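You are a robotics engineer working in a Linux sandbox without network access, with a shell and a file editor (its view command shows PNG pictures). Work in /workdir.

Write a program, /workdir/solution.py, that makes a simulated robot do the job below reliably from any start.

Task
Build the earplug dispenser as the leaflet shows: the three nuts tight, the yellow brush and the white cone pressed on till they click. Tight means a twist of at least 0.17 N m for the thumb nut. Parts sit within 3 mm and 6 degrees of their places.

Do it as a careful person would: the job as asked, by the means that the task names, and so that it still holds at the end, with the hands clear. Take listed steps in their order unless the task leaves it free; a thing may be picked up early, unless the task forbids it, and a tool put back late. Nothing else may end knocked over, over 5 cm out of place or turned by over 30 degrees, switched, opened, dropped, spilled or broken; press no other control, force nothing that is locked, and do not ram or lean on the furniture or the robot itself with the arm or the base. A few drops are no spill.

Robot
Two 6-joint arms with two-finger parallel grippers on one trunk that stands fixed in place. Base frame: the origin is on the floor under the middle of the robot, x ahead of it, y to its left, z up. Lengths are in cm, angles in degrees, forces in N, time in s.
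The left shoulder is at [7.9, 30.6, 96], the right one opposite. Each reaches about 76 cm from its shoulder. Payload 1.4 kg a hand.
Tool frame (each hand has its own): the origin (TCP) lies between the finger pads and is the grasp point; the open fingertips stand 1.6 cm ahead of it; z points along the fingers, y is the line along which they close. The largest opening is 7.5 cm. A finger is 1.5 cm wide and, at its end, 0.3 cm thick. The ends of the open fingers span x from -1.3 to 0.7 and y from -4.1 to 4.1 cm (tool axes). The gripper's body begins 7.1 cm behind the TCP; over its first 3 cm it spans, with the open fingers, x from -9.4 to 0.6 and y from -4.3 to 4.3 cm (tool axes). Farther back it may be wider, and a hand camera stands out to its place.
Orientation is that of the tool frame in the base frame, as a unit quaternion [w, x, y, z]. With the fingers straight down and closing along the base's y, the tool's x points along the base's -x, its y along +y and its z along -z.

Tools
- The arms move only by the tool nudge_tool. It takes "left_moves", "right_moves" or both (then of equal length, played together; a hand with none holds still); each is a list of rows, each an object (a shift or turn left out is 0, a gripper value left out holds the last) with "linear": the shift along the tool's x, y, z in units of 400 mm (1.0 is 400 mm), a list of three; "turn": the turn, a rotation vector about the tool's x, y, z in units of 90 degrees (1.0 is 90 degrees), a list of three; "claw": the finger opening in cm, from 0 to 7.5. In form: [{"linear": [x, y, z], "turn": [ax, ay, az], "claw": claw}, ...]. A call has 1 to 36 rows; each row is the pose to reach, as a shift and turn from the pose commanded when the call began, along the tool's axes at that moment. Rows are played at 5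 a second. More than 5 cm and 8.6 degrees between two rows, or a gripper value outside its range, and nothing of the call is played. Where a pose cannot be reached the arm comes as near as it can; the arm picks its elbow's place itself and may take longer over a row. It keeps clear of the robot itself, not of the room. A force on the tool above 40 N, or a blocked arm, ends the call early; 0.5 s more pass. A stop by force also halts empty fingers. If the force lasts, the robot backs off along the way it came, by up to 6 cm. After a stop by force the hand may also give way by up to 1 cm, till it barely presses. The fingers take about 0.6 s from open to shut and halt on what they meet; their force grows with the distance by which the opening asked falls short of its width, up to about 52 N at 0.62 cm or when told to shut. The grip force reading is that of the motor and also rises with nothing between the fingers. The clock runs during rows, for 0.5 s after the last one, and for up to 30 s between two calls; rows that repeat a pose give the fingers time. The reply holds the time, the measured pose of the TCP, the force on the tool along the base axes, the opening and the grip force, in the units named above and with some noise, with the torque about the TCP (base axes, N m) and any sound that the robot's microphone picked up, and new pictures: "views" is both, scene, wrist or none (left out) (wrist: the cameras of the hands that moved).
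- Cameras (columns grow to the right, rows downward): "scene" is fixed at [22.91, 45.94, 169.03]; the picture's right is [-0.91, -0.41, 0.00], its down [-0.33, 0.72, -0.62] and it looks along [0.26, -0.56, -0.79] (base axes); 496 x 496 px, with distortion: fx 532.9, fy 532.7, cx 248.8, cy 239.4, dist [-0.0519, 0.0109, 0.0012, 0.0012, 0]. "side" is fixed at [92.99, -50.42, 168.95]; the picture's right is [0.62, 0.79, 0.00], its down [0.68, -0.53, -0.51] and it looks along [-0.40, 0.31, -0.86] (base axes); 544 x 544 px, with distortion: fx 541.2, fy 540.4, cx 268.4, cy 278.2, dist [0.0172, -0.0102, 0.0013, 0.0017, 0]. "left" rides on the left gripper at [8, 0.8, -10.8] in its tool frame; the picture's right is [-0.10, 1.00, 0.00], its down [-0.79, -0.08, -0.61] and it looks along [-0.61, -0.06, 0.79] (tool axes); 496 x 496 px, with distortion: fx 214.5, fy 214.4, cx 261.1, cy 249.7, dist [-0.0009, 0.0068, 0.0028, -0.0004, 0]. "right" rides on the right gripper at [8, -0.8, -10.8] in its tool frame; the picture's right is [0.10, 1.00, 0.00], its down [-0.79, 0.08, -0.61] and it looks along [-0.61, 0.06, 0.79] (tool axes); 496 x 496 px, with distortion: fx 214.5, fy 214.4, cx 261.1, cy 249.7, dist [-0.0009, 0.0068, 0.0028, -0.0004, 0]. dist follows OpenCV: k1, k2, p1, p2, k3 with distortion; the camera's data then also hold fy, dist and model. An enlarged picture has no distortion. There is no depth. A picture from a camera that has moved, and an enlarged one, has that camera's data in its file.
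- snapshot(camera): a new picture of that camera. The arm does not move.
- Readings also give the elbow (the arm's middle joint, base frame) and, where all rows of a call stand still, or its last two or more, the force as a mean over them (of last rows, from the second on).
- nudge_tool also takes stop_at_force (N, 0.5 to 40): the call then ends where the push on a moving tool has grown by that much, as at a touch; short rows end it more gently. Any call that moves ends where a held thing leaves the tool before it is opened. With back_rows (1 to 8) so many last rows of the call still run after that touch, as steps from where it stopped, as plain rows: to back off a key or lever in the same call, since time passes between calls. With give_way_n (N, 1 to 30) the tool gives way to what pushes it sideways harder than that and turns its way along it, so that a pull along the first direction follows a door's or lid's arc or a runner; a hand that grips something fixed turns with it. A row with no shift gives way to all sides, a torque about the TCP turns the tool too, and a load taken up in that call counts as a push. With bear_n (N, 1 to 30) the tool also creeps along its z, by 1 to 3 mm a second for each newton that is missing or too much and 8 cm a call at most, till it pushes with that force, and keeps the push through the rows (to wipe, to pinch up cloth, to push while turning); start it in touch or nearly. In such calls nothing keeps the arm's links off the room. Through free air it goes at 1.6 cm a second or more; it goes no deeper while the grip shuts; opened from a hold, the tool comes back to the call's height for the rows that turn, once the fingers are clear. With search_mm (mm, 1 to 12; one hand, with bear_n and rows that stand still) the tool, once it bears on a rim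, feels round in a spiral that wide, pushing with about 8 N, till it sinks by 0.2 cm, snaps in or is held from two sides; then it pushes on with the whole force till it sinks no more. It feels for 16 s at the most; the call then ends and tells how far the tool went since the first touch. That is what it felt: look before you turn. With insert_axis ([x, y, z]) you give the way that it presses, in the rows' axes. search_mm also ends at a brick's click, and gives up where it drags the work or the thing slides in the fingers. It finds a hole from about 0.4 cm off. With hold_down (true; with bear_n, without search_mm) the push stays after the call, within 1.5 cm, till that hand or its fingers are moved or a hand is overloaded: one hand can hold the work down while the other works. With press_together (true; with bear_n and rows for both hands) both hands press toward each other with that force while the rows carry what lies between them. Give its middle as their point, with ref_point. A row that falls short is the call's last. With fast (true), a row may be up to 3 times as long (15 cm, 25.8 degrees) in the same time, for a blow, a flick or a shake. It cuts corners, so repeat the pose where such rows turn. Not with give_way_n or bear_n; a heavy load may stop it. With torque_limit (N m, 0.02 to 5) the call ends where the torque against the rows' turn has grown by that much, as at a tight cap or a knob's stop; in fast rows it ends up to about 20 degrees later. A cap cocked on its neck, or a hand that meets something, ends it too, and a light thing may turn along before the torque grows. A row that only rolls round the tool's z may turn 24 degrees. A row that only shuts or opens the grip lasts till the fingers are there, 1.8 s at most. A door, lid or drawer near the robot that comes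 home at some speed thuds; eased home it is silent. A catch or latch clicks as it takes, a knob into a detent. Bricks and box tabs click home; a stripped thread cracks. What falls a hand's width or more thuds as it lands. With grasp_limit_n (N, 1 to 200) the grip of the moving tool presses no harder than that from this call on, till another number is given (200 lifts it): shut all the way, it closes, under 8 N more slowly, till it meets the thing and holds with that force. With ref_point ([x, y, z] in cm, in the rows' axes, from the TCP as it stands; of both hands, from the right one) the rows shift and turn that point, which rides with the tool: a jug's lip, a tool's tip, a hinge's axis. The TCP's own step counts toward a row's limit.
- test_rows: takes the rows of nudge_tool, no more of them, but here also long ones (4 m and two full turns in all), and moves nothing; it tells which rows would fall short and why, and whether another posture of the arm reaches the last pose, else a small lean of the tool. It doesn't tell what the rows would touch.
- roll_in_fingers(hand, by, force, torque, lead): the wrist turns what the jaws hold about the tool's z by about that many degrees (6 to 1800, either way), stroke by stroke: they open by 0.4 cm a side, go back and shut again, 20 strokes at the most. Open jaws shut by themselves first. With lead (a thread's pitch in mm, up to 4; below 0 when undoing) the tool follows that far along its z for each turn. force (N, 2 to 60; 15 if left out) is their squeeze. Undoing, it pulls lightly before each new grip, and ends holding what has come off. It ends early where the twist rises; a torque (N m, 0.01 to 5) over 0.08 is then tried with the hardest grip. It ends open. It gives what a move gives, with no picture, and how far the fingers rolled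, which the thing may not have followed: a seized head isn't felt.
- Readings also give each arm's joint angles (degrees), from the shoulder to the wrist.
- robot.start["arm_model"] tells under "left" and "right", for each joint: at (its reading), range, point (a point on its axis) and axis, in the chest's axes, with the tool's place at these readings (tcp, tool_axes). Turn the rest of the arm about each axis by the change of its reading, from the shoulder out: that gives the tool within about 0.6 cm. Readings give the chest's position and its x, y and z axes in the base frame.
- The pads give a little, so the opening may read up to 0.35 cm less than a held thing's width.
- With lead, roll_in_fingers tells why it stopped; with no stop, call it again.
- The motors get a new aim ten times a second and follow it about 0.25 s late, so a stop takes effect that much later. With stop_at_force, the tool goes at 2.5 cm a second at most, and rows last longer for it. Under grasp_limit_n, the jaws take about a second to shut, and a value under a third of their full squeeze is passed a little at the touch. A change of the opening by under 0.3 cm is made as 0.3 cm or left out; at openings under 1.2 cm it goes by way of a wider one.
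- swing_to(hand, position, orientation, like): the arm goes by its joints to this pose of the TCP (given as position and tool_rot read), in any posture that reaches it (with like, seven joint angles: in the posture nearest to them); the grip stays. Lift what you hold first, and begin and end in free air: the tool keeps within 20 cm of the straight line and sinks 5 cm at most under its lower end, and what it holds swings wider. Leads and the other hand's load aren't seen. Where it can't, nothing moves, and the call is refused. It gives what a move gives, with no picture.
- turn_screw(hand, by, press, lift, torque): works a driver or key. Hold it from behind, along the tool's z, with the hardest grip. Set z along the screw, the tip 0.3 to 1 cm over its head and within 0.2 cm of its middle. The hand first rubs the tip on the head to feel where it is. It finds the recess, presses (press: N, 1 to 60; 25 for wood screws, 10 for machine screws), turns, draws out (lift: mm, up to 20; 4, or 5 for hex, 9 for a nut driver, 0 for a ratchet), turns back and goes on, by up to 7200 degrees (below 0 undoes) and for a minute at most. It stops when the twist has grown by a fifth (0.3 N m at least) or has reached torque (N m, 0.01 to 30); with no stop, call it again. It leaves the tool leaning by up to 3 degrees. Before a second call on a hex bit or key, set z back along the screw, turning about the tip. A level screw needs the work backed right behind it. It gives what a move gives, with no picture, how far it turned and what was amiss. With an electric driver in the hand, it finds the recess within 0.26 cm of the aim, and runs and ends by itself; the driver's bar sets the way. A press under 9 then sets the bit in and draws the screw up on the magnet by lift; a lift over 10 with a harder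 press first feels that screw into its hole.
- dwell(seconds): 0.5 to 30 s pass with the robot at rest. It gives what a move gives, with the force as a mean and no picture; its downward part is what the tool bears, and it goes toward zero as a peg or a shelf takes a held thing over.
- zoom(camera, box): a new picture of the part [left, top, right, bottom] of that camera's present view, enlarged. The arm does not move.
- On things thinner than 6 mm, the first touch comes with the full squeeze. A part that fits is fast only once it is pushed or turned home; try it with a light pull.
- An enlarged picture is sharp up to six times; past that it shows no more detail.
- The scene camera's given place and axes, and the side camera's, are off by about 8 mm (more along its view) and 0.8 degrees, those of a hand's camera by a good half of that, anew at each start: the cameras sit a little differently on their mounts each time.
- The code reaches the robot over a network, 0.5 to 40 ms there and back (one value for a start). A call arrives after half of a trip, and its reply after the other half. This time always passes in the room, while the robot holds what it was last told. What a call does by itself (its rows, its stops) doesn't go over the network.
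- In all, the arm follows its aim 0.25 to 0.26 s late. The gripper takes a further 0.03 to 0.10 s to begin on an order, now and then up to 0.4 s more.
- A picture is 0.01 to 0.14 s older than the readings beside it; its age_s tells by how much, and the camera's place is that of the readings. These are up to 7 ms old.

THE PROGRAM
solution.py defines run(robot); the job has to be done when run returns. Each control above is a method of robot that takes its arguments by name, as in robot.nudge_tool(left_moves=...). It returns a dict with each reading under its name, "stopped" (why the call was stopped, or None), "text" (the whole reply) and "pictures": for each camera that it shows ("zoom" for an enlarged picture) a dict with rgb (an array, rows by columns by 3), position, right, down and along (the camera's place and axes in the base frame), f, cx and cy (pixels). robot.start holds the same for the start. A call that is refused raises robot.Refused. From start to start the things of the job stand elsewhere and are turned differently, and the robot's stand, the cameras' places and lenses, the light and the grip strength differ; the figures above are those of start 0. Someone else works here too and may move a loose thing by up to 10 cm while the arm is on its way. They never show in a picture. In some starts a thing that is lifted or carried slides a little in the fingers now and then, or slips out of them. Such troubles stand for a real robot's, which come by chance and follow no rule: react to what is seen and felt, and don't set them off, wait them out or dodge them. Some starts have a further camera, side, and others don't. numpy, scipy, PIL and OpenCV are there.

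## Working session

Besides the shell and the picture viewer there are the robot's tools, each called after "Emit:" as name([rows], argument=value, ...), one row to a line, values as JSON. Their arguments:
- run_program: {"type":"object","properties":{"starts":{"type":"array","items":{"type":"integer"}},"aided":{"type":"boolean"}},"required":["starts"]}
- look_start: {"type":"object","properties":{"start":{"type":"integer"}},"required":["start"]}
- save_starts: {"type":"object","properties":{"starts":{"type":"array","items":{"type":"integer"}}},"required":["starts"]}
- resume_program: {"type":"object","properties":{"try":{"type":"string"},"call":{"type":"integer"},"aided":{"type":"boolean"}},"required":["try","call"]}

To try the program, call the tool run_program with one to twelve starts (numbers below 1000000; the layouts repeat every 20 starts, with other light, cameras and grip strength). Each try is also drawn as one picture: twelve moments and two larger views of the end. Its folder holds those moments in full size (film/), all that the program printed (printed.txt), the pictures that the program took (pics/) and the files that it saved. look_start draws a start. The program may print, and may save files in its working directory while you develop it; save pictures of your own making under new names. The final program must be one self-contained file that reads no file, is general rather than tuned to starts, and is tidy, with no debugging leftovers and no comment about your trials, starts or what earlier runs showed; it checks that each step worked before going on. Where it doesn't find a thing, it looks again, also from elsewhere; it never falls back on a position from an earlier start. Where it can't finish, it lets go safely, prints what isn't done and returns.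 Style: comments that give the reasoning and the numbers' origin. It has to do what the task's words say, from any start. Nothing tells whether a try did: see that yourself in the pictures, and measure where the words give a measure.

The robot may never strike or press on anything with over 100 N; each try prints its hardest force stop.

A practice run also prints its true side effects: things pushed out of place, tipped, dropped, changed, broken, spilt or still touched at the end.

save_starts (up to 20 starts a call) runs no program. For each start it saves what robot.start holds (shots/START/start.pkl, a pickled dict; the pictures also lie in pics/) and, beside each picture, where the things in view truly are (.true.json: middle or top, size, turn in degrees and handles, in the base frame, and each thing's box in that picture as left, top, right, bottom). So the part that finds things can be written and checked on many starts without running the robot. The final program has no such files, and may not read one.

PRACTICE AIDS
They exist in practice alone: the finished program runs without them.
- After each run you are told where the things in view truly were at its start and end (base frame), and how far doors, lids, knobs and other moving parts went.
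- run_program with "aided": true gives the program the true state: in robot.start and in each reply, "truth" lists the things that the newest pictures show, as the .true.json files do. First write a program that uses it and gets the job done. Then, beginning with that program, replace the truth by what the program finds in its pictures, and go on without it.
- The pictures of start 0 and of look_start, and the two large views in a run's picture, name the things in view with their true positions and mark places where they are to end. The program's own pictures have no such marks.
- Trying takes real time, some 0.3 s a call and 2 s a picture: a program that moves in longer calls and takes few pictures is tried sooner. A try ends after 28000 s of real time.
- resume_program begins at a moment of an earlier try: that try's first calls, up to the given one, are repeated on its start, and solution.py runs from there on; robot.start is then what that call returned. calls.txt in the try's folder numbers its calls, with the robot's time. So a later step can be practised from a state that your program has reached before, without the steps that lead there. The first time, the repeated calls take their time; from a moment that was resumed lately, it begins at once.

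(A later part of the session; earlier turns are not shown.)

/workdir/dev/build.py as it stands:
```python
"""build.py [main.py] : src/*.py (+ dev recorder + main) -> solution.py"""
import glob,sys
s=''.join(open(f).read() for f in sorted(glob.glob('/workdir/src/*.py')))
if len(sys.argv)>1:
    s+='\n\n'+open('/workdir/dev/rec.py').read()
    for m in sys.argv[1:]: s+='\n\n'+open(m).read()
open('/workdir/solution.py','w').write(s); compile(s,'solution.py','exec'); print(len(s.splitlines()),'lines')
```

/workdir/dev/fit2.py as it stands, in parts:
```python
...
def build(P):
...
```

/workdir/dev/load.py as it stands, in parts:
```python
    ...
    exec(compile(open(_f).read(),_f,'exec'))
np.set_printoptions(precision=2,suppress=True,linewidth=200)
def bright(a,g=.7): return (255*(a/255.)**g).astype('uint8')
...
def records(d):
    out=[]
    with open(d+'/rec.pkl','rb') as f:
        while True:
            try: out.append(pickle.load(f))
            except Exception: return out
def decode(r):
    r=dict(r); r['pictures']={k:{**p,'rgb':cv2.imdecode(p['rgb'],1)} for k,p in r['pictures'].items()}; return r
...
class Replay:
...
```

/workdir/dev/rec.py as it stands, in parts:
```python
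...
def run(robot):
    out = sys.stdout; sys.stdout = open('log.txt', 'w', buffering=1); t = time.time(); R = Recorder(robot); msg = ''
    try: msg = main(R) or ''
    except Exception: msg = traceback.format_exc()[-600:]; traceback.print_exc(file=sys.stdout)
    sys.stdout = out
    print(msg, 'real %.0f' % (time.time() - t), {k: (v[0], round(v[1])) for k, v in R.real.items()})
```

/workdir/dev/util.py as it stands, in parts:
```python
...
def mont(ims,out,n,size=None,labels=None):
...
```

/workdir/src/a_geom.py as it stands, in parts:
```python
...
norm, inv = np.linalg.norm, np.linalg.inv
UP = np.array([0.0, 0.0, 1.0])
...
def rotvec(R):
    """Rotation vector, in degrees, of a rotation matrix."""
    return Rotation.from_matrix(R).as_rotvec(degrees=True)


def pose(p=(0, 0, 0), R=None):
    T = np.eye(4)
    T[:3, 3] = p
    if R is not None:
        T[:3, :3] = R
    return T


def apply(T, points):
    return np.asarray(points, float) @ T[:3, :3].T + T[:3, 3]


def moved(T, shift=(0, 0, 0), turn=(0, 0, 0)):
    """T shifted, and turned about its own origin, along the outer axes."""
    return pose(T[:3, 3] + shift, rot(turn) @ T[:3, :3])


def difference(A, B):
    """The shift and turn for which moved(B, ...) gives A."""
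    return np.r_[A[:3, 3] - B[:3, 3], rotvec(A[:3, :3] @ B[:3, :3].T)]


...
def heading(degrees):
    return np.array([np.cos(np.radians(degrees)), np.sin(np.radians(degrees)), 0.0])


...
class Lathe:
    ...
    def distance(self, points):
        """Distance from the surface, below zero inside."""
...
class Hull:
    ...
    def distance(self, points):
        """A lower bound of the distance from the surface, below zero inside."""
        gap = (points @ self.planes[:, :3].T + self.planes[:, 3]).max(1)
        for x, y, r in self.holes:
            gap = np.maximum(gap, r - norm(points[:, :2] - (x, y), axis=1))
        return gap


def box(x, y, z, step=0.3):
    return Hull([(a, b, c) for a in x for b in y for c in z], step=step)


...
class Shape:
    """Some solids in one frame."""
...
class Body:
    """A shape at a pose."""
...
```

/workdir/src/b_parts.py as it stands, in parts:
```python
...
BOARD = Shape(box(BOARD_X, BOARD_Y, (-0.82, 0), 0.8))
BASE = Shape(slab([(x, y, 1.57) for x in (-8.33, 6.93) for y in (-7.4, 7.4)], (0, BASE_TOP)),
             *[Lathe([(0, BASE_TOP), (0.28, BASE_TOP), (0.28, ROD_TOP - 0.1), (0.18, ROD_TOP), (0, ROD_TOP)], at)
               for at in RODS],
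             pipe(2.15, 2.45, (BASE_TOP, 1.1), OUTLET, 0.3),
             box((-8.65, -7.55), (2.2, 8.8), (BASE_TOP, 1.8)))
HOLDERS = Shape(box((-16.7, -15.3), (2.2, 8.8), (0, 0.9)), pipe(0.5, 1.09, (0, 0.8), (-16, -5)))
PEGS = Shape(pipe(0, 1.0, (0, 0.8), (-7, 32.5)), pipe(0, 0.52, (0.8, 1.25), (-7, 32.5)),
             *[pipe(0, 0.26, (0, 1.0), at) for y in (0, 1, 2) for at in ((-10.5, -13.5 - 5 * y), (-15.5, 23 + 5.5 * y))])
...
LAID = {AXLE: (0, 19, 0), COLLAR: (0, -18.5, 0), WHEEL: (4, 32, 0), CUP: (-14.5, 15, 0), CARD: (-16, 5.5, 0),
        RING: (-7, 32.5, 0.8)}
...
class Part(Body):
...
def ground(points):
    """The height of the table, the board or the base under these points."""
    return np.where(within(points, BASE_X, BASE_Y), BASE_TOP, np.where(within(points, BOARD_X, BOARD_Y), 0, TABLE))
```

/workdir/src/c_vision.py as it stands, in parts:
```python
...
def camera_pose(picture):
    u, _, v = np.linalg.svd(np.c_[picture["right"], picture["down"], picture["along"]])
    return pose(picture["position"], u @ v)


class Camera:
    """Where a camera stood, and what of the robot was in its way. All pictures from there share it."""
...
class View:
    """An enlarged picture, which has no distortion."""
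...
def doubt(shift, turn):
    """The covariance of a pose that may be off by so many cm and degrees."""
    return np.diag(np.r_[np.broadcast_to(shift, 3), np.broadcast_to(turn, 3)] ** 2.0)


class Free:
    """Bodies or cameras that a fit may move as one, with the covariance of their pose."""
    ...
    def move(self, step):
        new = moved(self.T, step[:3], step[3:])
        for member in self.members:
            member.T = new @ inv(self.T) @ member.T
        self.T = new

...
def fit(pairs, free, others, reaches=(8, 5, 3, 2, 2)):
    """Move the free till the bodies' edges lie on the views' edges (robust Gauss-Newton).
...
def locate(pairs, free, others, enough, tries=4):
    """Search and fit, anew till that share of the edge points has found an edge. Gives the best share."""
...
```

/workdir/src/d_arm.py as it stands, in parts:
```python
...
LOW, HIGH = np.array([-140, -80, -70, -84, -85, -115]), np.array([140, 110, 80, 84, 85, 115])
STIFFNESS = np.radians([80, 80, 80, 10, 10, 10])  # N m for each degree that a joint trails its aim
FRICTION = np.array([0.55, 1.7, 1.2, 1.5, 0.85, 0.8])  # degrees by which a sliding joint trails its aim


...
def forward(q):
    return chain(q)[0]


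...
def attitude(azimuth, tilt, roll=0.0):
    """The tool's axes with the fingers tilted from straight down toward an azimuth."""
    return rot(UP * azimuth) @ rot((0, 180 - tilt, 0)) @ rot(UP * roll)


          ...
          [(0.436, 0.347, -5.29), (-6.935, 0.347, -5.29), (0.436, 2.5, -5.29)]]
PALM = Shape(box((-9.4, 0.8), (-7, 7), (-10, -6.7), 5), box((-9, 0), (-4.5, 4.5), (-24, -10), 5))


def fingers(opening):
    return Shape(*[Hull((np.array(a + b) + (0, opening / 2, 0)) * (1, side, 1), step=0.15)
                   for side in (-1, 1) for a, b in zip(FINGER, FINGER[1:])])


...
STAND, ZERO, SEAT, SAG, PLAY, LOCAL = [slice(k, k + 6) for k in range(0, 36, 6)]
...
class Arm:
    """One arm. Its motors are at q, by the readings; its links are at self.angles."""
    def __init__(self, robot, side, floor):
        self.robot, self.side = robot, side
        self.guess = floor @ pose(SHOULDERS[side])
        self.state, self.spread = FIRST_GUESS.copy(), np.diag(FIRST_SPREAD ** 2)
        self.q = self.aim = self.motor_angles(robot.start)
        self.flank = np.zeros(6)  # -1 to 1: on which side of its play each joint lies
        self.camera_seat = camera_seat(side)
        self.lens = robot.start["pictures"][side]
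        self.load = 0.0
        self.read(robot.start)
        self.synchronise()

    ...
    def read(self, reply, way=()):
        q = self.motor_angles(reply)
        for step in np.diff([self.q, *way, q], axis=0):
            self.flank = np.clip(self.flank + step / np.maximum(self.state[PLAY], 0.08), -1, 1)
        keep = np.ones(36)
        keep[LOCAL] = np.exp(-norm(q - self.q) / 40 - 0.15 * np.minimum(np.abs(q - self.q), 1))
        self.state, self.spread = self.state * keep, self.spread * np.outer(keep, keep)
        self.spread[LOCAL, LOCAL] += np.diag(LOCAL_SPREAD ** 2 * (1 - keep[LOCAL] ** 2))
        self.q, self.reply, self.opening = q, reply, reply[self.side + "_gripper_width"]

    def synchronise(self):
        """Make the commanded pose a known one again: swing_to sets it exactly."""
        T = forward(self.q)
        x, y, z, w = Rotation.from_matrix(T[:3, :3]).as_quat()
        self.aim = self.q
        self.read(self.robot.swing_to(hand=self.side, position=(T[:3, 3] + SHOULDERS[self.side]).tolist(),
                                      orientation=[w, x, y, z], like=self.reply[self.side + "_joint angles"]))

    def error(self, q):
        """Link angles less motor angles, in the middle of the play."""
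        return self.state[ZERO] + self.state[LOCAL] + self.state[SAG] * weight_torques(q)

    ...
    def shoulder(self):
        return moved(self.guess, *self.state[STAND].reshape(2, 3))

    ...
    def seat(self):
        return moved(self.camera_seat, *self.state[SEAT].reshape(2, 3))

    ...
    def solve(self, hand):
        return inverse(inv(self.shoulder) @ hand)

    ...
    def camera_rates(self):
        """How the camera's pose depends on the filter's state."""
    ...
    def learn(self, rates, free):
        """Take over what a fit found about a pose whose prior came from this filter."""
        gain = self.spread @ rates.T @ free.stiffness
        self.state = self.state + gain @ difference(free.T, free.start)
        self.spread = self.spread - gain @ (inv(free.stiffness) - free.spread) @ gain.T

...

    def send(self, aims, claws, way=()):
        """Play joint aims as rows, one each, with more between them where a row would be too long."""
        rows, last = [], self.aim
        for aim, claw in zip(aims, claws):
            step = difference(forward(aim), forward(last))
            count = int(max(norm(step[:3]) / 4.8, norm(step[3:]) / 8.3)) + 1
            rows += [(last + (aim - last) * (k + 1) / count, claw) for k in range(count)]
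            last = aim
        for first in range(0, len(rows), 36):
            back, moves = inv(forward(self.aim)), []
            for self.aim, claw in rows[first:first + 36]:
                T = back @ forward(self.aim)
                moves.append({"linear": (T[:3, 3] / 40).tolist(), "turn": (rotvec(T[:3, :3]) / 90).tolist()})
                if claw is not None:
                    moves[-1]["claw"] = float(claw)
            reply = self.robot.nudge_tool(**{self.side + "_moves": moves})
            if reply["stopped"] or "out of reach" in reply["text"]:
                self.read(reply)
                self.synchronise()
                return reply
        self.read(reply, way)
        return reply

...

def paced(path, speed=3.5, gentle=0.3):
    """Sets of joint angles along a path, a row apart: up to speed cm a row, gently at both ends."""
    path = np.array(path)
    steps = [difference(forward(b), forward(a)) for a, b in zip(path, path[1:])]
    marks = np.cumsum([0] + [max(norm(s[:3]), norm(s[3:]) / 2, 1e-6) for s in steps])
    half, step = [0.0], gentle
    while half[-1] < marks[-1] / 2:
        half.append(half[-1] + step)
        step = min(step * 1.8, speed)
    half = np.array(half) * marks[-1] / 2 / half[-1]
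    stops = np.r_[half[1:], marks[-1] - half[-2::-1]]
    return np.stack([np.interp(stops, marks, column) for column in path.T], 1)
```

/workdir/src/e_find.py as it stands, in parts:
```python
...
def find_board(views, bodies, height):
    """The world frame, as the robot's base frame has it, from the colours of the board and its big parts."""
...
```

```bash
cd /workdir
python - <<'E'
import re
s=open('src/d_arm.py').read()
s=s.replace('''FRICTION = np.array([0.55, 1.7, 1.2, 1.5, 0.85, 0.8])  # degrees by which a sliding joint trails its aim
''','''FRICTION = np.array([0.58, 1.95, 1.0, 1.38, 1.03, 0.9])  # degrees by which a sliding joint trails its aim
DROOP = np.array([0, 0.25, 0.28, 0, 0, 0])  # degrees by which it hangs under its aim besides
''')
s=s.replace('''        self.load = 0.0
''','''        self.held = self.grip = None  # the part in the fingers, and its pose in the tool frame
''')
s=s.replace('''        self.q, self.reply, self.opening = q, reply, reply[self.side + "_gripper_width"]
''','''        self.q, self.reply, self.opening = q, reply, reply[self.side + "_gripper_width"]
        if self.held:
            self.held.T = self.hand @ self.grip
''')
i=s.index('    def send(self')
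j=s.index('def paced')
s=s[:i]+'''    def close_up(self, camera, points):
        """The most enlarged picture that shows all these points."""
        local, full = apply(inv(camera.T), points), len(self.lens["rgb"])
        pixels = (self.lens["cx"], self.lens["cy"]) + self.lens["f"] * local[:, :2] / local[:, 2:].clip(1)
        low, high = pixels.min(0).clip(0, full), pixels.max(0).clip(0, full)
        size = np.clip((high - low).max() + 24, full / 6, full)
        return self.picture(camera, *((low + high - size) / 2).clip(0, full - size), size)

    def send(self, aims, claws=None, way=(), **options):
        """Play joint aims as rows, one each, with more between them where a row would be too long."""
        rows, last = [], self.aim
        for aim, claw in zip(aims, np.broadcast_to(claws, len(aims))):
            step = difference(forward(aim), forward(last))
            count = int(max(norm(step[:3]) / 4.8, norm(step[3:]) / 8.3)) + 1
            rows += [(last + (aim - last) * (k + 1) / count, claw) for k in range(count)]
            last = aim
        for some in np.array_split(np.arange(len(rows)), (len(rows) + 35) // 36):
            back, moves = inv(forward(self.aim)), []
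            for k in some:
                self.aim, claw = rows[k]
                T = back @ forward(self.aim)
                moves.append({"linear": (T[:3, 3] / 40).tolist(), "turn": (rotvec(T[:3, :3]) / 90).tolist()})
                if claw is not None:
                    moves[-1]["claw"] = float(claw)
            reply = self.robot.nudge_tool(**{self.side + "_moves": moves}, **options)
            if reply["stopped"] or "out of reach" in reply["text"]:
                self.read(reply)
                self.synchronise()
                return reply
        self.read(reply, way)
        return reply

    def effort(self, angles, force, torque=(0, 0, 0)):
        """By how many degrees the aims must lead for the pads to exert this force (N) and torque (N m)."""
        rates = self.rates(angles, apply(self.shoulder @ forward(angles), PAD))
        return (np.degrees(force @ rates[:3]) / 100 + torque @ rates[3:]) / STIFFNESS

    def rest(self, q):
        """The aim at which motors at q bear just the weight of the arm and of what it holds."""
        return q - DROOP + self.effort(q, UP * (self.held.kind.weight if self.held else 0))

    def lead(self, path):
        """For links that are to pass these angles: the motors' angles, and aims that lead them by their friction."""
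        way, aims, last, flank = [], [], self.angles, self.flank
        motor = self.q
        for angles in path:
            sense = np.sign(angles - last) * (np.abs(angles - last) > 0.01)
            flank = np.where(sense, sense, flank)
            motor = np.where(sense, angles - self.error(angles - self.state[ZERO]) + self.state[PLAY] * flank, motor)
            way.append(motor)
            aims.append(self.rest(motor) + FRICTION * sense)
            last = np.where(sense, angles, last)
        return way, aims

    def follow(self, path, claw=None):
        """Take the links through these angles, one set a row, and leave the motors at rest."""
        way, aims = self.lead(path)
        return self.send(aims + [aims[-1]] * 2 + [self.rest(way[-1])], claw, way[:-4])

    def line(self, hand, speed=1.5, claw=None):
        """Move the hand straight to this pose."""
        step = difference(hand, self.hand)
        shares = np.linspace(0, 1, int(norm(step[:3])) + 2)
        path = self.solve(np.array([moved(self.hand, s * step[:3], s * step[3:]) for s in shares]))[0]
        return self.follow(paced(path.clip(LOW, HIGH), speed), claw)

    def claw(self, opening, rows=3, **options):
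        return self.send([self.aim] * rows, opening, **options)


'''+s[j:]
s=s.replace('''PALM = Shape(box((-9.4, 0.8), (-7, 7), (-10, -6.7), 5), box((-9, 0), (-4.5, 4.5), (-24, -10), 5))
''','''PALM = Shape(box((-9.4, 0.8), (-7, 7), (-10, -5.3), 5), box((-9, 0), (-4.5, 4.5), (-24, -10), 5))
PAD = np.array([-0.1, 0, 0.9])  # the middle of the pads' flat ends
''')
open('src/d_arm.py','w').write(s)
E
cat > src/f_room.py <<'E'


# ---------------------------------------------------------------- room for the hand
# Everything stands on the table and is reached from above, so a map of heights tells all:
# a hand that is above it is free, and so is its way straight up.

CELL = 0.125
CORNER = np.array([-32.0, -64.0])
MARGINS = (0.3, 1.0)  # kept sideways by the fingers, and by the rest of the hand
CRUISE = 9.0  # long moves pass over the tallest loose part, wherever someone may have put it


@lru_cache(None)
def bare_heights():
    cells = np.stack(np.meshgrid(np.arange(512), np.arange(1024), indexing="ij"), -1) * CELL + CORNER
    x, y = cells[..., 0], cells[..., 1]
    heights = np.where(x < -25.5, -12, ground(cells))
    # Behind the board leans the leaflet; beside it lie other people's things.
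    behind = np.where(np.abs(y) < 26, 16.0, 21.0)
    return np.maximum(heights, np.where(x > behind, (3 * (x - behind)).clip(0, 30), -12)).astype(np.float32)


@lru_cache(None)
def skin(shape):
    """Points all over a shape, nowhere farther apart than the smaller margin."""
    points = [shape.points]
    for solid in shape.solids:
        low, high = solid.table[:, 0].min(0), solid.table[:, 0].max(0)
        grid = np.stack(np.meshgrid(*[np.linspace(a, b, int((b - a) / 0.22) + 2) for a, b in zip(low, high)]), -1)
        grid = grid.reshape(-1, 3)
        points.append(grid[np.abs(solid.distance(grid) + 0.1) < 0.12])
    return np.concatenate(points)


@lru_cache(None)
def finger_points(closed, opened):
    """Points along the edges of the room that the fingers sweep between two openings."""
    # At each z: the x of the slanted edge, and how far the inner and the outer face stand back.
    table = np.array([(-6.6, -9.3, 0.35, 2.5), (-5.3, -9.3, 0.35, 2.5), (-4, -6, 0.27, 2.0), (-0.87, -2.9, 0.07, 0.7),
                      (0.18, -1.95, 0, 0.53), (1.6, -0.65, 0, 0.32)])
    levels = np.r_[np.arange(1.6, -1, -0.4), np.arange(-1.4, -6.7, -0.65)]
    back, inner, outer = [np.interp(levels, table[:, 0], column) for column in table.T[1:]]
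    inner, outer = inner + closed / 2, outer + opened / 2
    return np.concatenate([np.c_[0.52 + a * (back - 0.52), side * (inner + b * (outer - inner)), levels] for side in (-1, 1)
                           for a, b in ((0, 0), (0, 0.5), (0, 1), (0.5, 1), (1, 1), (1, 0.5), (1, 0))])


# The rail, the motors' barrel, the block on it, the camera's bar and the camera.
BODY_POINTS = np.array(
    [*product(np.linspace(-9.4, 0.6, 7), np.linspace(-4.3, 4.3, 6), [-7.1]),
     *product((-9.4, 0.6), np.linspace(-4.3, 4.3, 6), [-9.0]),
     *[3.1 * heading(a) + (-4.4, 0, z) for a in range(0, 360, 45) for z in np.arange(-10.5, -21, -2)],
     *product([-9.2], (-1.2, 1.2), (-10.5, -12)),
     *product(np.arange(0, 8, 1.5), [0], [-11.7]),
     *product((7.5, 10.0), (-1.8, 0, 1.8), (-13, -10.4))])


class Relief:
    """The heights of all that stands on the table, spread sideways by each of the margins."""

    def __init__(self, bodies):
        heights = bare_heights().copy()
        for body in bodies:
            if body.shape is not BOARD:
                points = apply(body.T, skin(body.shape))
                np.maximum.at(heights, self.cells(points), points[:, 2])
        self.maps = [cv2.dilate(heights, cv2.getStructuringElement(cv2.MORPH_ELLIPSE, (int(2 * margin / CELL) + 1,) * 2))
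                     for margin in MARGINS]

    @staticmethod
    def cells(points):
        return tuple(((points[..., k] - np.float32(CORNER[k])) / CELL + 0.5).astype(np.int32).clip(0, size - 1)
                     for k, size in enumerate((512, 1024)))

    def depth(self, frames, points, wide):
        """By how much each of the frames must rise for these points of it to be free."""
        depths = []
        for some in np.array_split(frames.astype(np.float32), len(frames) // 1000 + 1):
            placed = (some[:, :3, :3] @ points.T.astype(np.float32) + some[:, :3, 3:]).transpose(0, 2, 1)
            depths.append((self.maps[wide][self.cells(placed)] - placed[..., 2]).max(1))
        return np.concatenate(depths)

    def hand_depth(self, hands, closed, opened):
        """By how much each hand must rise to have room: 1.5 mm under the fingers, 5 mm under the rest."""
        return np.maximum(self.depth(hands, finger_points(closed, opened), False) + 0.15,
                          self.depth(hands, BODY_POINTS, True) + 0.5)

    def route(self, arm, goal, opening):
        """Joint angles from where the arm is to a goal: straight up, over all that is in the way, and down."""
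        ends = difference(forward(goal), forward(arm.angles))
        count = int(norm(ends[:3]) + norm(goal - arm.angles) / 5) + 3
        hands = arm.shoulder @ np.array([forward(q) for q in np.linspace(arm.angles, goal, count)])
        points = [finger_points(*sorted((round(arm.opening, 1), round(opening, 1)))), BODY_POINTS]
        if arm.held:
            points.append(apply(arm.grip, arm.held.shape.points))
        points = np.concatenate(points)
        rise = self.depth(hands, points, True) + 1.5
        if norm(ends[:2]) > 6 or norm(ends[3:]) > 20:
            rise = np.maximum(rise, CRUISE - (hands[:, 2, :3] @ points.T).min(1) - hands[:, 2, 3])
        apart = np.abs(np.subtract.outer(np.arange(count), np.arange(count)))
        rise = (rise - 0.6 * (apart - 1).clip(0)).max(1).clip(0)
        way = ([moved(hands[0], UP * h) for h in np.arange(0, rise[0], 1.5)]
               + [moved(hand, UP * h) for hand, h in zip(hands, rise)]
               + [moved(hands[-1], UP * h) for h in np.arange(0, rise[-1], 1.5)[::-1]])
        return arm.solve(np.array(way))[0].clip(LOW, HIGH)
E
cat > src/h_look.py <<'E'


# ---------------------------------------------------------------- the bench: what is where

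PARKED = {"left": np.array([30.0, -15, 15, 75, 0, 0]), "right": np.array([-30.0, -15, 15, 75, 0, 0])}


class Trouble(Exception):
    """A step did not go as it should."""


class Bench:
    """The two arms and all that is known to stand on the table."""

    def __init__(self, robot):
        self.robot = robot
        self.fixed = [Body(name, shape, np.eye(4)) for name, shape in
                      (("board", BOARD), ("base", BASE), ("holders", HOLDERS), ("pegs", PEGS))]
        self.loose, self.built = [], []
        self.laid = [Part(kind, pose(place)) for kind, place in LAID.items()]
        views = []
        for name in ("scene", "side"):
            if name in robot.start["pictures"]:
                size = len(robot.start["pictures"][name]["rgb"])
                picture = robot.zoom(camera=name, box=[0, 0, size, size])["pictures"]["zoom"]
                views.append(View(picture, Camera(camera_pose(picture))))
        likeness, world = find_board(views, self.fixed + self.laid, 75.1)
        self.arms = [Arm(robot, side, inv(world)) for side in ("right", "left")]

    @property
    def bodies(self):
        return self.fixed + self.built + self.loose

    def relief(self, without=None):
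        return Relief([body for body in self.bodies if body is not without])

    def travel(self, arm, goal, opening=None):
        """Take an arm to a hand's pose or to joint angles, with the other arm out of its way."""
        for other in self.arms:
            if other is not arm and np.shape(goal) == (4, 4) and norm(other.angles - PARKED[other.side]) > 12:
                self.travel(other, PARKED[other.side])
        if np.shape(goal) == (4, 4):
            goal = arm.solve(goal)[0].clip(LOW, HIGH)
        path = self.relief(arm.held).route(arm, goal, arm.opening if opening is None else opening)
        rows = paced(path, 3.0 if arm.held else 4.0)
        way, aims = arm.lead(rows)
        aims += [aims[-1]] * 2 + [arm.rest(way[-1])]
        # The fingers keep their opening till they have risen clear of what they stood beside.
        claws = [opening if k >= min(6, len(rows) // 2) else None for k in range(len(aims))]
        return arm.send(aims, claws, way[:-4])

    def viewpoint(self, arm, target, distance, steep, skew, lead):
        """The hand's pose from which its camera sees a target, lead degrees off the picture's middle, clear of the fingers."""
        x, y, _ = target - arm.shoulder[:3, 3]
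        azimuth = np.degrees(np.arctan2(y, x)) + skew
        R = attitude(azimuth, steep + lead - 37.6)
        return pose(target - distance * attitude(azimuth, steep)[:, 2] - R @ arm.seat[:3, 3], R)

    def seat_camera(self, arm):
        """Learn how the camera sits on its hand from its view of the fingers, against the bright table."""
        target = np.array([-13, -22 if arm.side == "right" else 22, 0])
        self.travel(arm, self.viewpoint(arm, target, 28, 22, 0, 0), 7)
        views = []
        for opening in (7, 4, 0.8):
            arm.claw(opening)
            blockers = [Body("fingers", fingers(arm.opening), np.eye(4)), Body("palm", PALM, np.eye(4))]
            views.append(arm.picture(Camera(arm.seat, blockers), 120, 170, 280))
        free = Free([view.camera for view in views], arm.spread[SEAT, SEAT])
        locate([(view, view.camera.blockers[0]) for view in views], free, [], 0.6)
        arm.learn(np.eye(36)[SEAT], free)

    def look(self, arm, spots=(), tiles=(), marks=()):
        """Take a whole picture and enlarged ones, and learn from the landmarks in them where the camera is."""
        camera, rates = arm.camera(), arm.camera_rates()
        marks = self.fixed + self.built + list(marks)
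        others = list(dict.fromkeys(self.bodies + marks))
        free = Free([camera, *camera.blockers] + [arm.held] * bool(arm.held),
                    rates @ arm.spread @ rates.T + doubt(0.01, 0.02))
        views = [arm.picture(camera, 0, 0, 496)]
        first = locate(list(product(views, marks)), free, others, 0.6, tries=3)
        views += [arm.close_up(camera, points) for points in spots] + [arm.picture(camera, *tile) for tile in tiles]
        share, count = fit(list(product(views, marks)), free, others, (6, 4, 2, 2))
        surprise = difference(free.T, free.start)
        surprise = np.sqrt(surprise @ free.stiffness @ surprise)
        note("look", arm.side, first, share, count, surprise, difference(free.T, free.start), views=views, bodies=others)
        if surprise < 6 and share > 0.3:
            arm.learn(rates, free)
        free.move(difference(arm.hand @ arm.seat, free.T))
        return views
E
cat > dev/note.py <<'E'
NOTE={'n':0,'shots':[]}
def note(*a,views=None,bodies=()):
    R=NOTE.get('robot'); n=R.n if R else 0
    print(n,*[('%.2f'%x if isinstance(x,(float,np.floating)) else str(x).replace('  ',' ').replace('  ',' ')) for x in a])
    if views and R and not NOTE.get('replay'):
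        with open('notes.pkl','ab') as f: pickle.dump((n,a[0],len(views),views[0].camera.T,views[0].camera.blockers[0].T,[(b.name,b.T) for b in bodies]),f)
E
python - <<'E'
s=open('/workdir/dev/build.py').read()
s=s.replace("s+='\\n\\n'+open('/workdir/dev/rec.py').read()","s+='\\n\\n'+open('/workdir/dev/note.py').read()+open('/workdir/dev/rec.py').read()")
open('/workdir/dev/build.py','w').write(s)
s=open('/workdir/dev/rec.py').read()
s=s.replace("msg = ''\n","msg = ''; NOTE['robot'] = R\n",1)
open('/workdir/dev/rec.py','w').write(s)
s=open('/workdir/dev/load.py').read()
s=s.replace("np.set_printoptions","exec(open('/workdir/dev/note.py').read())\nnp.set_printoptions",1)
open('/workdir/dev/load.py','w').write(s)
E
cat > dev/m_close.py <<'E'
TILES=[(j*160,i*160,176) for i in range(2) for j in range(3)]
def main(robot):
    B=Bench(robot); R,L=B.arms; t=[x for x in robot.start['truth'] if x['name']=='hopper tube'][0]['centre']
    s={66.0:0,70.4:1}.get(t[0],3 if t[1]<-52 else 8); B.loose=list(B.laid)
    T={0:[(R,(-13.5,-42,0.3),2.2),(R,(-12.3,-13,1.1),1.5),(R,(-13,-6.2,.8),1.5),(R,(-6,-32.5,1.5),4.5),(R,(5,-40.2,3.6),5.5),(R,(-10.5,-20,1),4)],
       1:[(R,(-17,-29,1.6),2.2),(R,(-21.5,-7,-.5),1.5),(R,(-8.1,5.5,1.3),3.6),(R,(-16,5.5,2),3.6),(R,(-14.5,15,1.3),2.7),(R,(-2.2,-6.2,10),1.5)],
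       3:[(R,(-21.7,-2.5,0),1.5),(R,(-18,-40,1),4.5),(R,(0,-18.5,1),4.6),(L,(-7,32.5,1),1.5),(L,(-15.5,28.5,.5),6)],
       8:[(R,(-17,-35.5,1.6),2.2),(R,(-16,-5,1.2),1.5),(L,(4,32,2),5.3),(L,(0,19,2),3),(L,(-21,29,1),2.5)]}[s]
    for A in dict.fromkeys(a for a,_,_ in T):
        B.seat_camera(A)
        for t,skew in ([((-10,10),-15),((-11,-12),15),((-11,-34),-10)] if A is R else [((-10,12),15),((-11,32),-15)]):
            B.travel(A,B.viewpoint(A,np.array([*t,0.]),40,32,skew,20),.3); B.look(A,tiles=[(40,0,240),(230,0,240)],marks=B.laid)
    rel=B.relief()
    for A,X,r in T:
        X=np.array(X,float)
        for steep,skew in((30,-25),(52,30),(70,0)):
            for d in np.arange(15,40.):
                H=B.viewpoint(A,X,d,steep,skew,14); P=apply(H,np.r_[finger_points(7,7),BODY_POINTS])
                if P[:,2].min()>(5.8 if X[0]<0 or X[1]>-30 else 10) and rel.hand_depth(H[None],7,7)[0]<-1.5: break
            B.travel(A,H,7); note('target',X,d); B.look(A,[X+r*np.r_[np.eye(3),-np.eye(3)]],marks=B.laid)
E
python dev/build.py dev/m_close.py; cd dev; python - <<'E'
from load import *
robot=Replay('/workdir/runs/010_start0'); t=time.time()
B=[Body(name, shape, np.eye(4)) for name, shape in (("board", BOARD), ("base", BASE), ("holders", HOLDERS), ("pegs", PEGS))]+[Part(k,pose(p)) for k,p in LAID.items()]
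r=Relief(B); print(time.time()-t); r=Relief(B); print(time.time()-t,[len(skin(b.shape)) for b in B[1:]])
class A: pass
import types
robot.zoom(); a=Arm(robot,'left',pose((-61,12,-75.1))); t=time.time(); p=r.route(a,PARKED['left'],3); print(time.time()-t,len(p),len(paced(p))); a.lead(paced(p)); print(time.time()-t)
print(a.effort(np.array([0,45,-26,31,0,0.]),-10*UP))
E
```

```text
1300 lines
0.09492802619934082
0.10787630081176758 [32818, 1919, 1244, 10199, 11337, 10184, 1569, 1845, 608]
0.003629446029663086 18 12
0.016326904296875
[0.   4.05 2.71 7.29 0.   0.  ]
```

Emit:
run_program(starts=[0,1,3,8], aided=true)

```text
start 0: the program ran to its end; ended at 109 s after 78 calls; force stops 0; side effects: none; picture: runs/016_start0/film.png
truly, at the start (base frame, cm): catch cup middle [46.5, 3.0, 76.4], turned -90.0 degrees; long sleeve middle [39.1, 12.1, 74.8], turned 90.0 degrees; long sleeve middle [41.6, 15.3, 77.3], turned -70.0 degrees; long sleeve middle [75.1, 17.4, 76.2], turned 20.0 degrees; axle plate middle [62.6, 7.0, 77.1], turned -90.0 degrees; glide ring middle [54.0, 20.5, 76.2], turned -90.0 degrees; dosing wheel middle [65.0, 20.0, 77.5], turned -90.0 degrees; short sleeve middle [40.7, -34.5, 75.5], turned -83.0 degrees; short sleeve middle [44.1, -27.0, 76.6], turned 16.0 degrees; short sleeve middle [50.5, -35.5, 76.6], turned -90.0 degrees; collar plate middle [62.6, -30.5, 76.0], turned -90.0 degrees; hopper tube middle [66.0, -52.2, 78.7], turned -2.0 degrees; hopper lid middle [55.0, -44.5, 76.6], turned -90.0 degrees; sign card middle [45.0, -6.5, 77.2], turned -90.0 degrees; thumb nut middle [40.5, -15.0, 75.0], turned 94.0 degrees; thumb nut middle [48.0, -18.2, 75.9], turned -78.0 degrees
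truly, at the end (base frame, cm): catch cup middle [46.5, 3.0, 76.4], turned -90.0 degrees; long sleeve middle [39.1, 12.1, 74.8], turned 90.0 degrees; long sleeve middle [41.6, 15.3, 77.3], turned -70.0 degrees; long sleeve middle [75.1, 17.4, 76.2], turned 20.0 degrees; axle plate middle [62.6, 7.0, 77.1], turned -90.0 degrees; glide ring middle [54.0, 20.5, 76.2], turned -90.0 degrees; dosing wheel middle [65.0, 20.0, 77.5], turned -90.0 degrees; short sleeve middle [40.7, -34.5, 75.5], turned -83.0 degrees; short sleeve middle [44.1, -27.0, 76.6], turned 16.0 degrees; short sleeve middle [50.5, -35.5, 76.6], turned -90.0 degrees; collar plate middle [62.6, -30.5, 76.0], turned -90.0 degrees; hopper tube middle [66.0, -52.2, 78.7], turned -2.0 degrees; hopper lid middle [55.0, -44.5, 76.6], turned -90.0 degrees; sign card middle [45.0, -6.5, 77.2], turned -90.0 degrees; thumb nut middle [40.5, -15.0, 75.0], turned 94.0 degrees; thumb nut middle [48.0, -18.2, 75.9], turned -78.0 degrees
 real 137 {'zoom': (50, 52), 'swing_to': (2, 1), 'nudge_tool': (26, 76)}

start 1: the program ran to its end; ended at 108 s after 78 calls; force stops 0; side effects: none; picture: runs/016_start1/film.png
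truly, at the start (base frame, cm): catch cup middle [46.5, 3.0, 76.4], turned -90.0 degrees; long sleeve middle [39.2, 23.7, 74.8], turned 87.0 degrees; long sleeve middle [41.8, 12.6, 77.3], turned 132.0 degrees; long sleeve middle [46.8, 25.0, 77.3], turned 133.0 degrees; axle plate middle [62.6, 7.0, 77.1], turned -90.0 degrees; glide ring middle [54.0, 20.5, 76.2], turned -90.0 degrees; dosing wheel middle [65.0, 20.0, 77.5], turned -90.0 degrees; short sleeve middle [50.5, -25.5, 76.6], turned -90.0 degrees; short sleeve middle [53.5, -35.2, 76.6], turned -178.0 degrees; short sleeve middle [50.5, -35.5, 76.6], turned -90.0 degrees; collar plate middle [62.6, -30.5, 76.0], turned -90.0 degrees; hopper tube middle [70.4, -46.0, 79.1], turned 105.0 degrees; hopper lid middle [54.4, -48.0, 76.6], turned 28.0 degrees; sign card middle [45.0, -6.5, 77.2], turned -90.0 degrees; thumb nut middle [74.7, -26.3, 74.8], turned 179.0 degrees; thumb nut middle [47.8, -21.3, 75.9], turned 115.0 degrees
truly, at the end (base frame, cm): catch cup middle [46.5, 3.0, 76.4], turned -90.0 degrees; long sleeve middle [39.2, 23.7, 74.8], turned 87.0 degrees; long sleeve middle [41.8, 12.6, 77.3], turned 132.0 degrees; long sleeve middle [46.8, 25.0, 77.3], turned 133.0 degrees; axle plate middle [62.6, 7.0, 77.1], turned -90.0 degrees; glide ring middle [54.0, 20.5, 76.2], turned -90.0 degrees; dosing wheel middle [65.0, 20.0, 77.5], turned -90.0 degrees; short sleeve middle [50.5, -25.5, 76.6], turned -90.0 degrees; short sleeve middle [53.5, -35.2, 76.6], turned -178.0 degrees; short sleeve middle [50.5, -35.5, 76.6], turned -90.0 degrees; collar plate middle [62.6, -30.5, 76.0], turned -90.0 degrees; hopper tube middle [70.4, -46.0, 79.1], turned 105.0 degrees; hopper lid middle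 [54.4, -48.0, 76.6], turned 28.0 degrees; sign card middle [45.0, -6.5, 77.2], turned -90.0 degrees; thumb nut middle [74.7, -26.3, 74.8], turned 179.0 degrees; thumb nut middle [47.8, -21.3, 75.9], turned 115.0 degrees
 real 137 {'zoom': (50, 52), 'swing_to': (2, 1), 'nudge_tool': (26, 75)}

start 3: the program ran to its end; ended at 128 s after 88 calls; force stops 0; side effects: none; picture: runs/016_start3/film.png
truly, at the start (base frame, cm): catch cup middle [46.5, -2.0, 76.4], turned -90.0 degrees; long sleeve middle [46.2, 24.9, 76.2], turned -94.0 degrees; long sleeve middle [63.9, 22.7, 76.2], turned 31.0 degrees; long sleeve middle [48.0, -15.3, 77.3], turned -32.0 degrees; axle plate middle [62.6, 2.0, 77.1], turned -90.0 degrees; glide ring middle [54.0, 15.5, 76.2], turned -90.0 degrees; dosing wheel middle [65.0, 15.0, 77.5], turned -90.0 degrees; short sleeve middle [74.4, -35.3, 75.5], turned 21.0 degrees; short sleeve middle [43.1, -25.0, 76.6], turned 132.0 degrees; short sleeve middle [50.5, -40.5, 76.6], turned -90.0 degrees; collar plate middle [62.6, -35.5, 76.0], turned -90.0 degrees; hopper tube middle [70.8, -55.8, 78.6], turned -6.0 degrees; hopper lid middle [43.6, -57.0, 76.2], turned -116.0 degrees; sign card middle [45.0, -11.5, 77.2], turned -90.0 degrees; thumb nut middle [47.0, -29.3, 75.9], turned 59.0 degrees; thumb nut middle [39.1, -19.5, 75.2], turned 85.0 degrees
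truly, at the end (base frame, cm): catch cup middle [46.5, -2.0, 76.4], turned -90.0 degrees; long sleeve middle [46.2, 24.9, 76.2], turned -94.0 degrees; long sleeve middle [63.9, 22.7, 76.2], turned 31.0 degrees; long sleeve middle [48.0, -15.3, 77.3], turned -32.0 degrees; axle plate middle [62.6, 2.0, 77.1], turned -90.0 degrees; glide ring middle [54.0, 15.5, 76.2], turned -90.0 degrees; dosing wheel middle [65.0, 15.0, 77.5], turned -90.0 degrees; short sleeve middle [74.4, -35.3, 75.5], turned 21.0 degrees; short sleeve middle [43.1, -25.0, 76.6], turned 132.0 degrees; short sleeve middle [50.5, -40.5, 76.6], turned -90.0 degrees; collar plate middle [62.6, -35.5, 76.0], turned -90.0 degrees; hopper tube middle [70.8, -55.8, 78.6], turned -6.0 degrees; hopper lid middle [43.6, -57.0, 76.2], turned -116.0 degrees; sign card middle [45.0, -11.5, 77.2], turned -90.0 degrees; thumb nut middle [47.0, -29.3, 75.9], turned 59.0 degrees; thumb nut middle [39.1, -19.5, 75.2], turned 85.0 degrees
 real 155 {'zoom': (53, 55), 'swing_to': (3, 2), 'nudge_tool': (32, 90)}

start 8: the program ran to its end; ended at 129 s after 87 calls; force stops 0; side effects: none; picture: runs/016_start8/film.png
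truly, at the start (base frame, cm): catch cup middle [46.5, 3.0, 76.4], turned -90.0 degrees; long sleeve middle [60.1, 31.1, 76.2], turned -108.0 degrees; long sleeve middle [50.6, 31.5, 76.2], turned -86.0 degrees; long sleeve middle [40.0, 17.7, 76.2], turned 73.0 degrees; axle plate middle [62.6, 7.0, 77.1], turned -90.0 degrees; glide ring middle [54.0, 20.5, 76.2], turned -90.0 degrees; dosing wheel middle [65.0, 20.0, 77.5], turned -90.0 degrees; short sleeve middle [50.5, -25.5, 76.6], turned -90.0 degrees; short sleeve middle [50.5, -30.5, 76.6], turned -90.0 degrees; short sleeve middle [50.5, -35.5, 76.6], turned -90.0 degrees; collar plate middle [62.6, -30.5, 76.0], turned -90.0 degrees; hopper tube middle [69.8, -44.5, 79.1], turned -90.0 degrees; hopper lid middle [55.0, -44.5, 76.6], turned -90.0 degrees; sign card middle [45.0, -6.5, 77.2], turned -90.0 degrees; thumb nut middle [42.3, -21.4, 75.9], turned -150.0 degrees; thumb nut middle [43.6, -28.7, 75.9], turned -13.0 degrees
truly, at the end (base frame, cm): catch cup middle [46.5, 3.0, 76.4], turned -90.0 degrees; long sleeve middle [60.1, 31.1, 76.2], turned -108.0 degrees; long sleeve middle [50.6, 31.5, 76.2], turned -86.0 degrees; long sleeve middle [40.0, 17.7, 76.2], turned 73.0 degrees; axle plate middle [62.6, 7.0, 77.1], turned -90.0 degrees; glide ring middle [54.0, 20.5, 76.2], turned -90.0 degrees; dosing wheel middle [65.0, 20.0, 77.5], turned -90.0 degrees; short sleeve middle [50.5, -25.5, 76.6], turned -90.0 degrees; short sleeve middle [50.5, -30.5, 76.6], turned -90.0 degrees; short sleeve middle [50.5, -35.5, 76.6], turned -90.0 degrees; collar plate middle [62.6, -30.5, 76.0], turned -90.0 degrees; hopper tube middle [69.8, -44.5, 79.1], turned -90.0 degrees; hopper lid middle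 [55.0, -44.5, 76.6], turned -90.0 degrees; sign card middle [45.0, -6.5, 77.2], turned -90.0 degrees; thumb nut middle [42.3, -21.4, 75.9], turned -150.0 degrees; thumb nut middle [43.6, -28.7, 75.9], turned -13.0 degrees
 real 158 {'zoom': (53, 57), 'swing_to': (2, 1), 'nudge_tool': (32, 92)}
```

```bash
cd /workdir && rm -rf runs/*/pics; grep look runs/016_start0/log.txt | head -24
```

```text
16 look right 0.72 0.75 7121 0.96 [-0.04 -1.33 0.4 -1.84 -0.74 0.62]
20 look right 0.73 0.73 6282 3.03 [ 0.2 -0.14 -0.04 0.97 -0.03 -0.35]
24 look right 0.72 0.76 3022 3.23 [ 0.04 0.31 0.1 0.28 -0.31 -0.13]
27 look right 0.96 0.93 57 1.30 [-0.09 -0.05 0.08 -0.04 -0.03 -0.11]
30 look right 0.66 0.65 1097 2.09 [-0.2 0.04 0.04 0.02 0.02 -0.21]
33 look right 0.57 0.58 394 2.92 [-0.06 0.1 -0.16 0.39 0.42 -0.19]
36 look right 0.71 0.70 1538 2.00 [ 0.03 0.13 0.04 0.1 -0.14 0.21]
39 look right 0.70 0.68 2546 3.22 [ 0.07 -0.1 -0.02 -0.07 0.04 -0.26]
42 look right 0.61 0.64 2940 1.75 [-0.01 -0. -0.05 -0.13 0.08 -0.1 ]
45 look right 0.77 0.76 1954 1.73 [ 0.02 0.02 0.02 -0.14 -0.01 0. ]
48 look right 0.67 0.67 2595 2.06 [ 0.03 -0.11 -0.02 -0.08 0. -0.05]
51 look right 0.62 0.63 3327 1.50 [-0.03 -0.03 0.03 -0.08 0.1 -0.07]
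54 look right 0.82 0.81 649 2.61 [-0.1 0.04 -0.01 0.21 0.3 -0.12]
57 look right 0.71 0.72 1559 2.22 [ 0.08 0.04 -0.05 -0.1 -0.11 0.07]
60 look right 0.64 0.65 729 1.99 [-0.01 0.01 -0.07 0.05 -0. 0.01]
63 look right 0.79 0.78 471 2.33 [-0. 0.12 0.06 0.21 -0. 0.05]
66 look right 0.62 0.61 800 2.20 [-0.12 -0.08 -0.04 -0.04 0.18 -0.15]
69 look right 0.81 0.81 302 2.33 [-0.01 -0.02 -0.09 0.1 -0. -0.17]
72 look right 0.75 0.73 1308 2.06 [ 0.05 0.06 0.05 -0.01 -0.23 0.1 ]
75 look right 0.66 0.67 3171 1.17 [ 0.02 -0.04 0.02 -0.13 -0.03 0.01]
78 look right 0.66 0.66 2420 2.37 [-0.05 -0.07 -0.04 -0.01 0.08 0.07]
```

```bash
cd /workdir/dev && cat > close1.py <<'E'
from load import *
def notes(d):
    out=[]
    with open(d+'/notes.pkl','rb') as f:
        while 1:
            try: out.append(pickle.load(f))
            except EOFError: return out
def closeups(s):
    d=f'/workdir/runs/016_start{s}'; R=records(d); out=[]
    for n,tag,k,T,H,B in notes(d):
        if k==2:
            cam=Camera(T,[Body('f',fingers(7),H),Body('p',PALM,H)]); out.append([View(decode(R[i][2])['pictures']['zoom'],cam) for i in(n-1,n)])
    return out
if __name__=='__main__':
    C={s:closeups(s) for s in(0,1,3,8)}
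    sel=[(0,0),(1,0),(8,0),(0,1),(1,1),(8,1),(0,2),(3,0),(0,3),(3,1),(0,4),(1,5)]
    mont([bright(v[1].rgb) for s,k in sel for v in C[s][3*k:3*k+3]],'/tmp/a.png',6,size=300)
    sel=[(0,5),(1,2),(1,3),(1,4),(3,2),(3,3),(8,2),(8,3)]
    mont([bright(v[1].rgb) for s,k in sel for v in C[s][3*k:3*k+3]],'/tmp/b.png',6,size=300)
E
python close1.py
```

```text
(no output)
```

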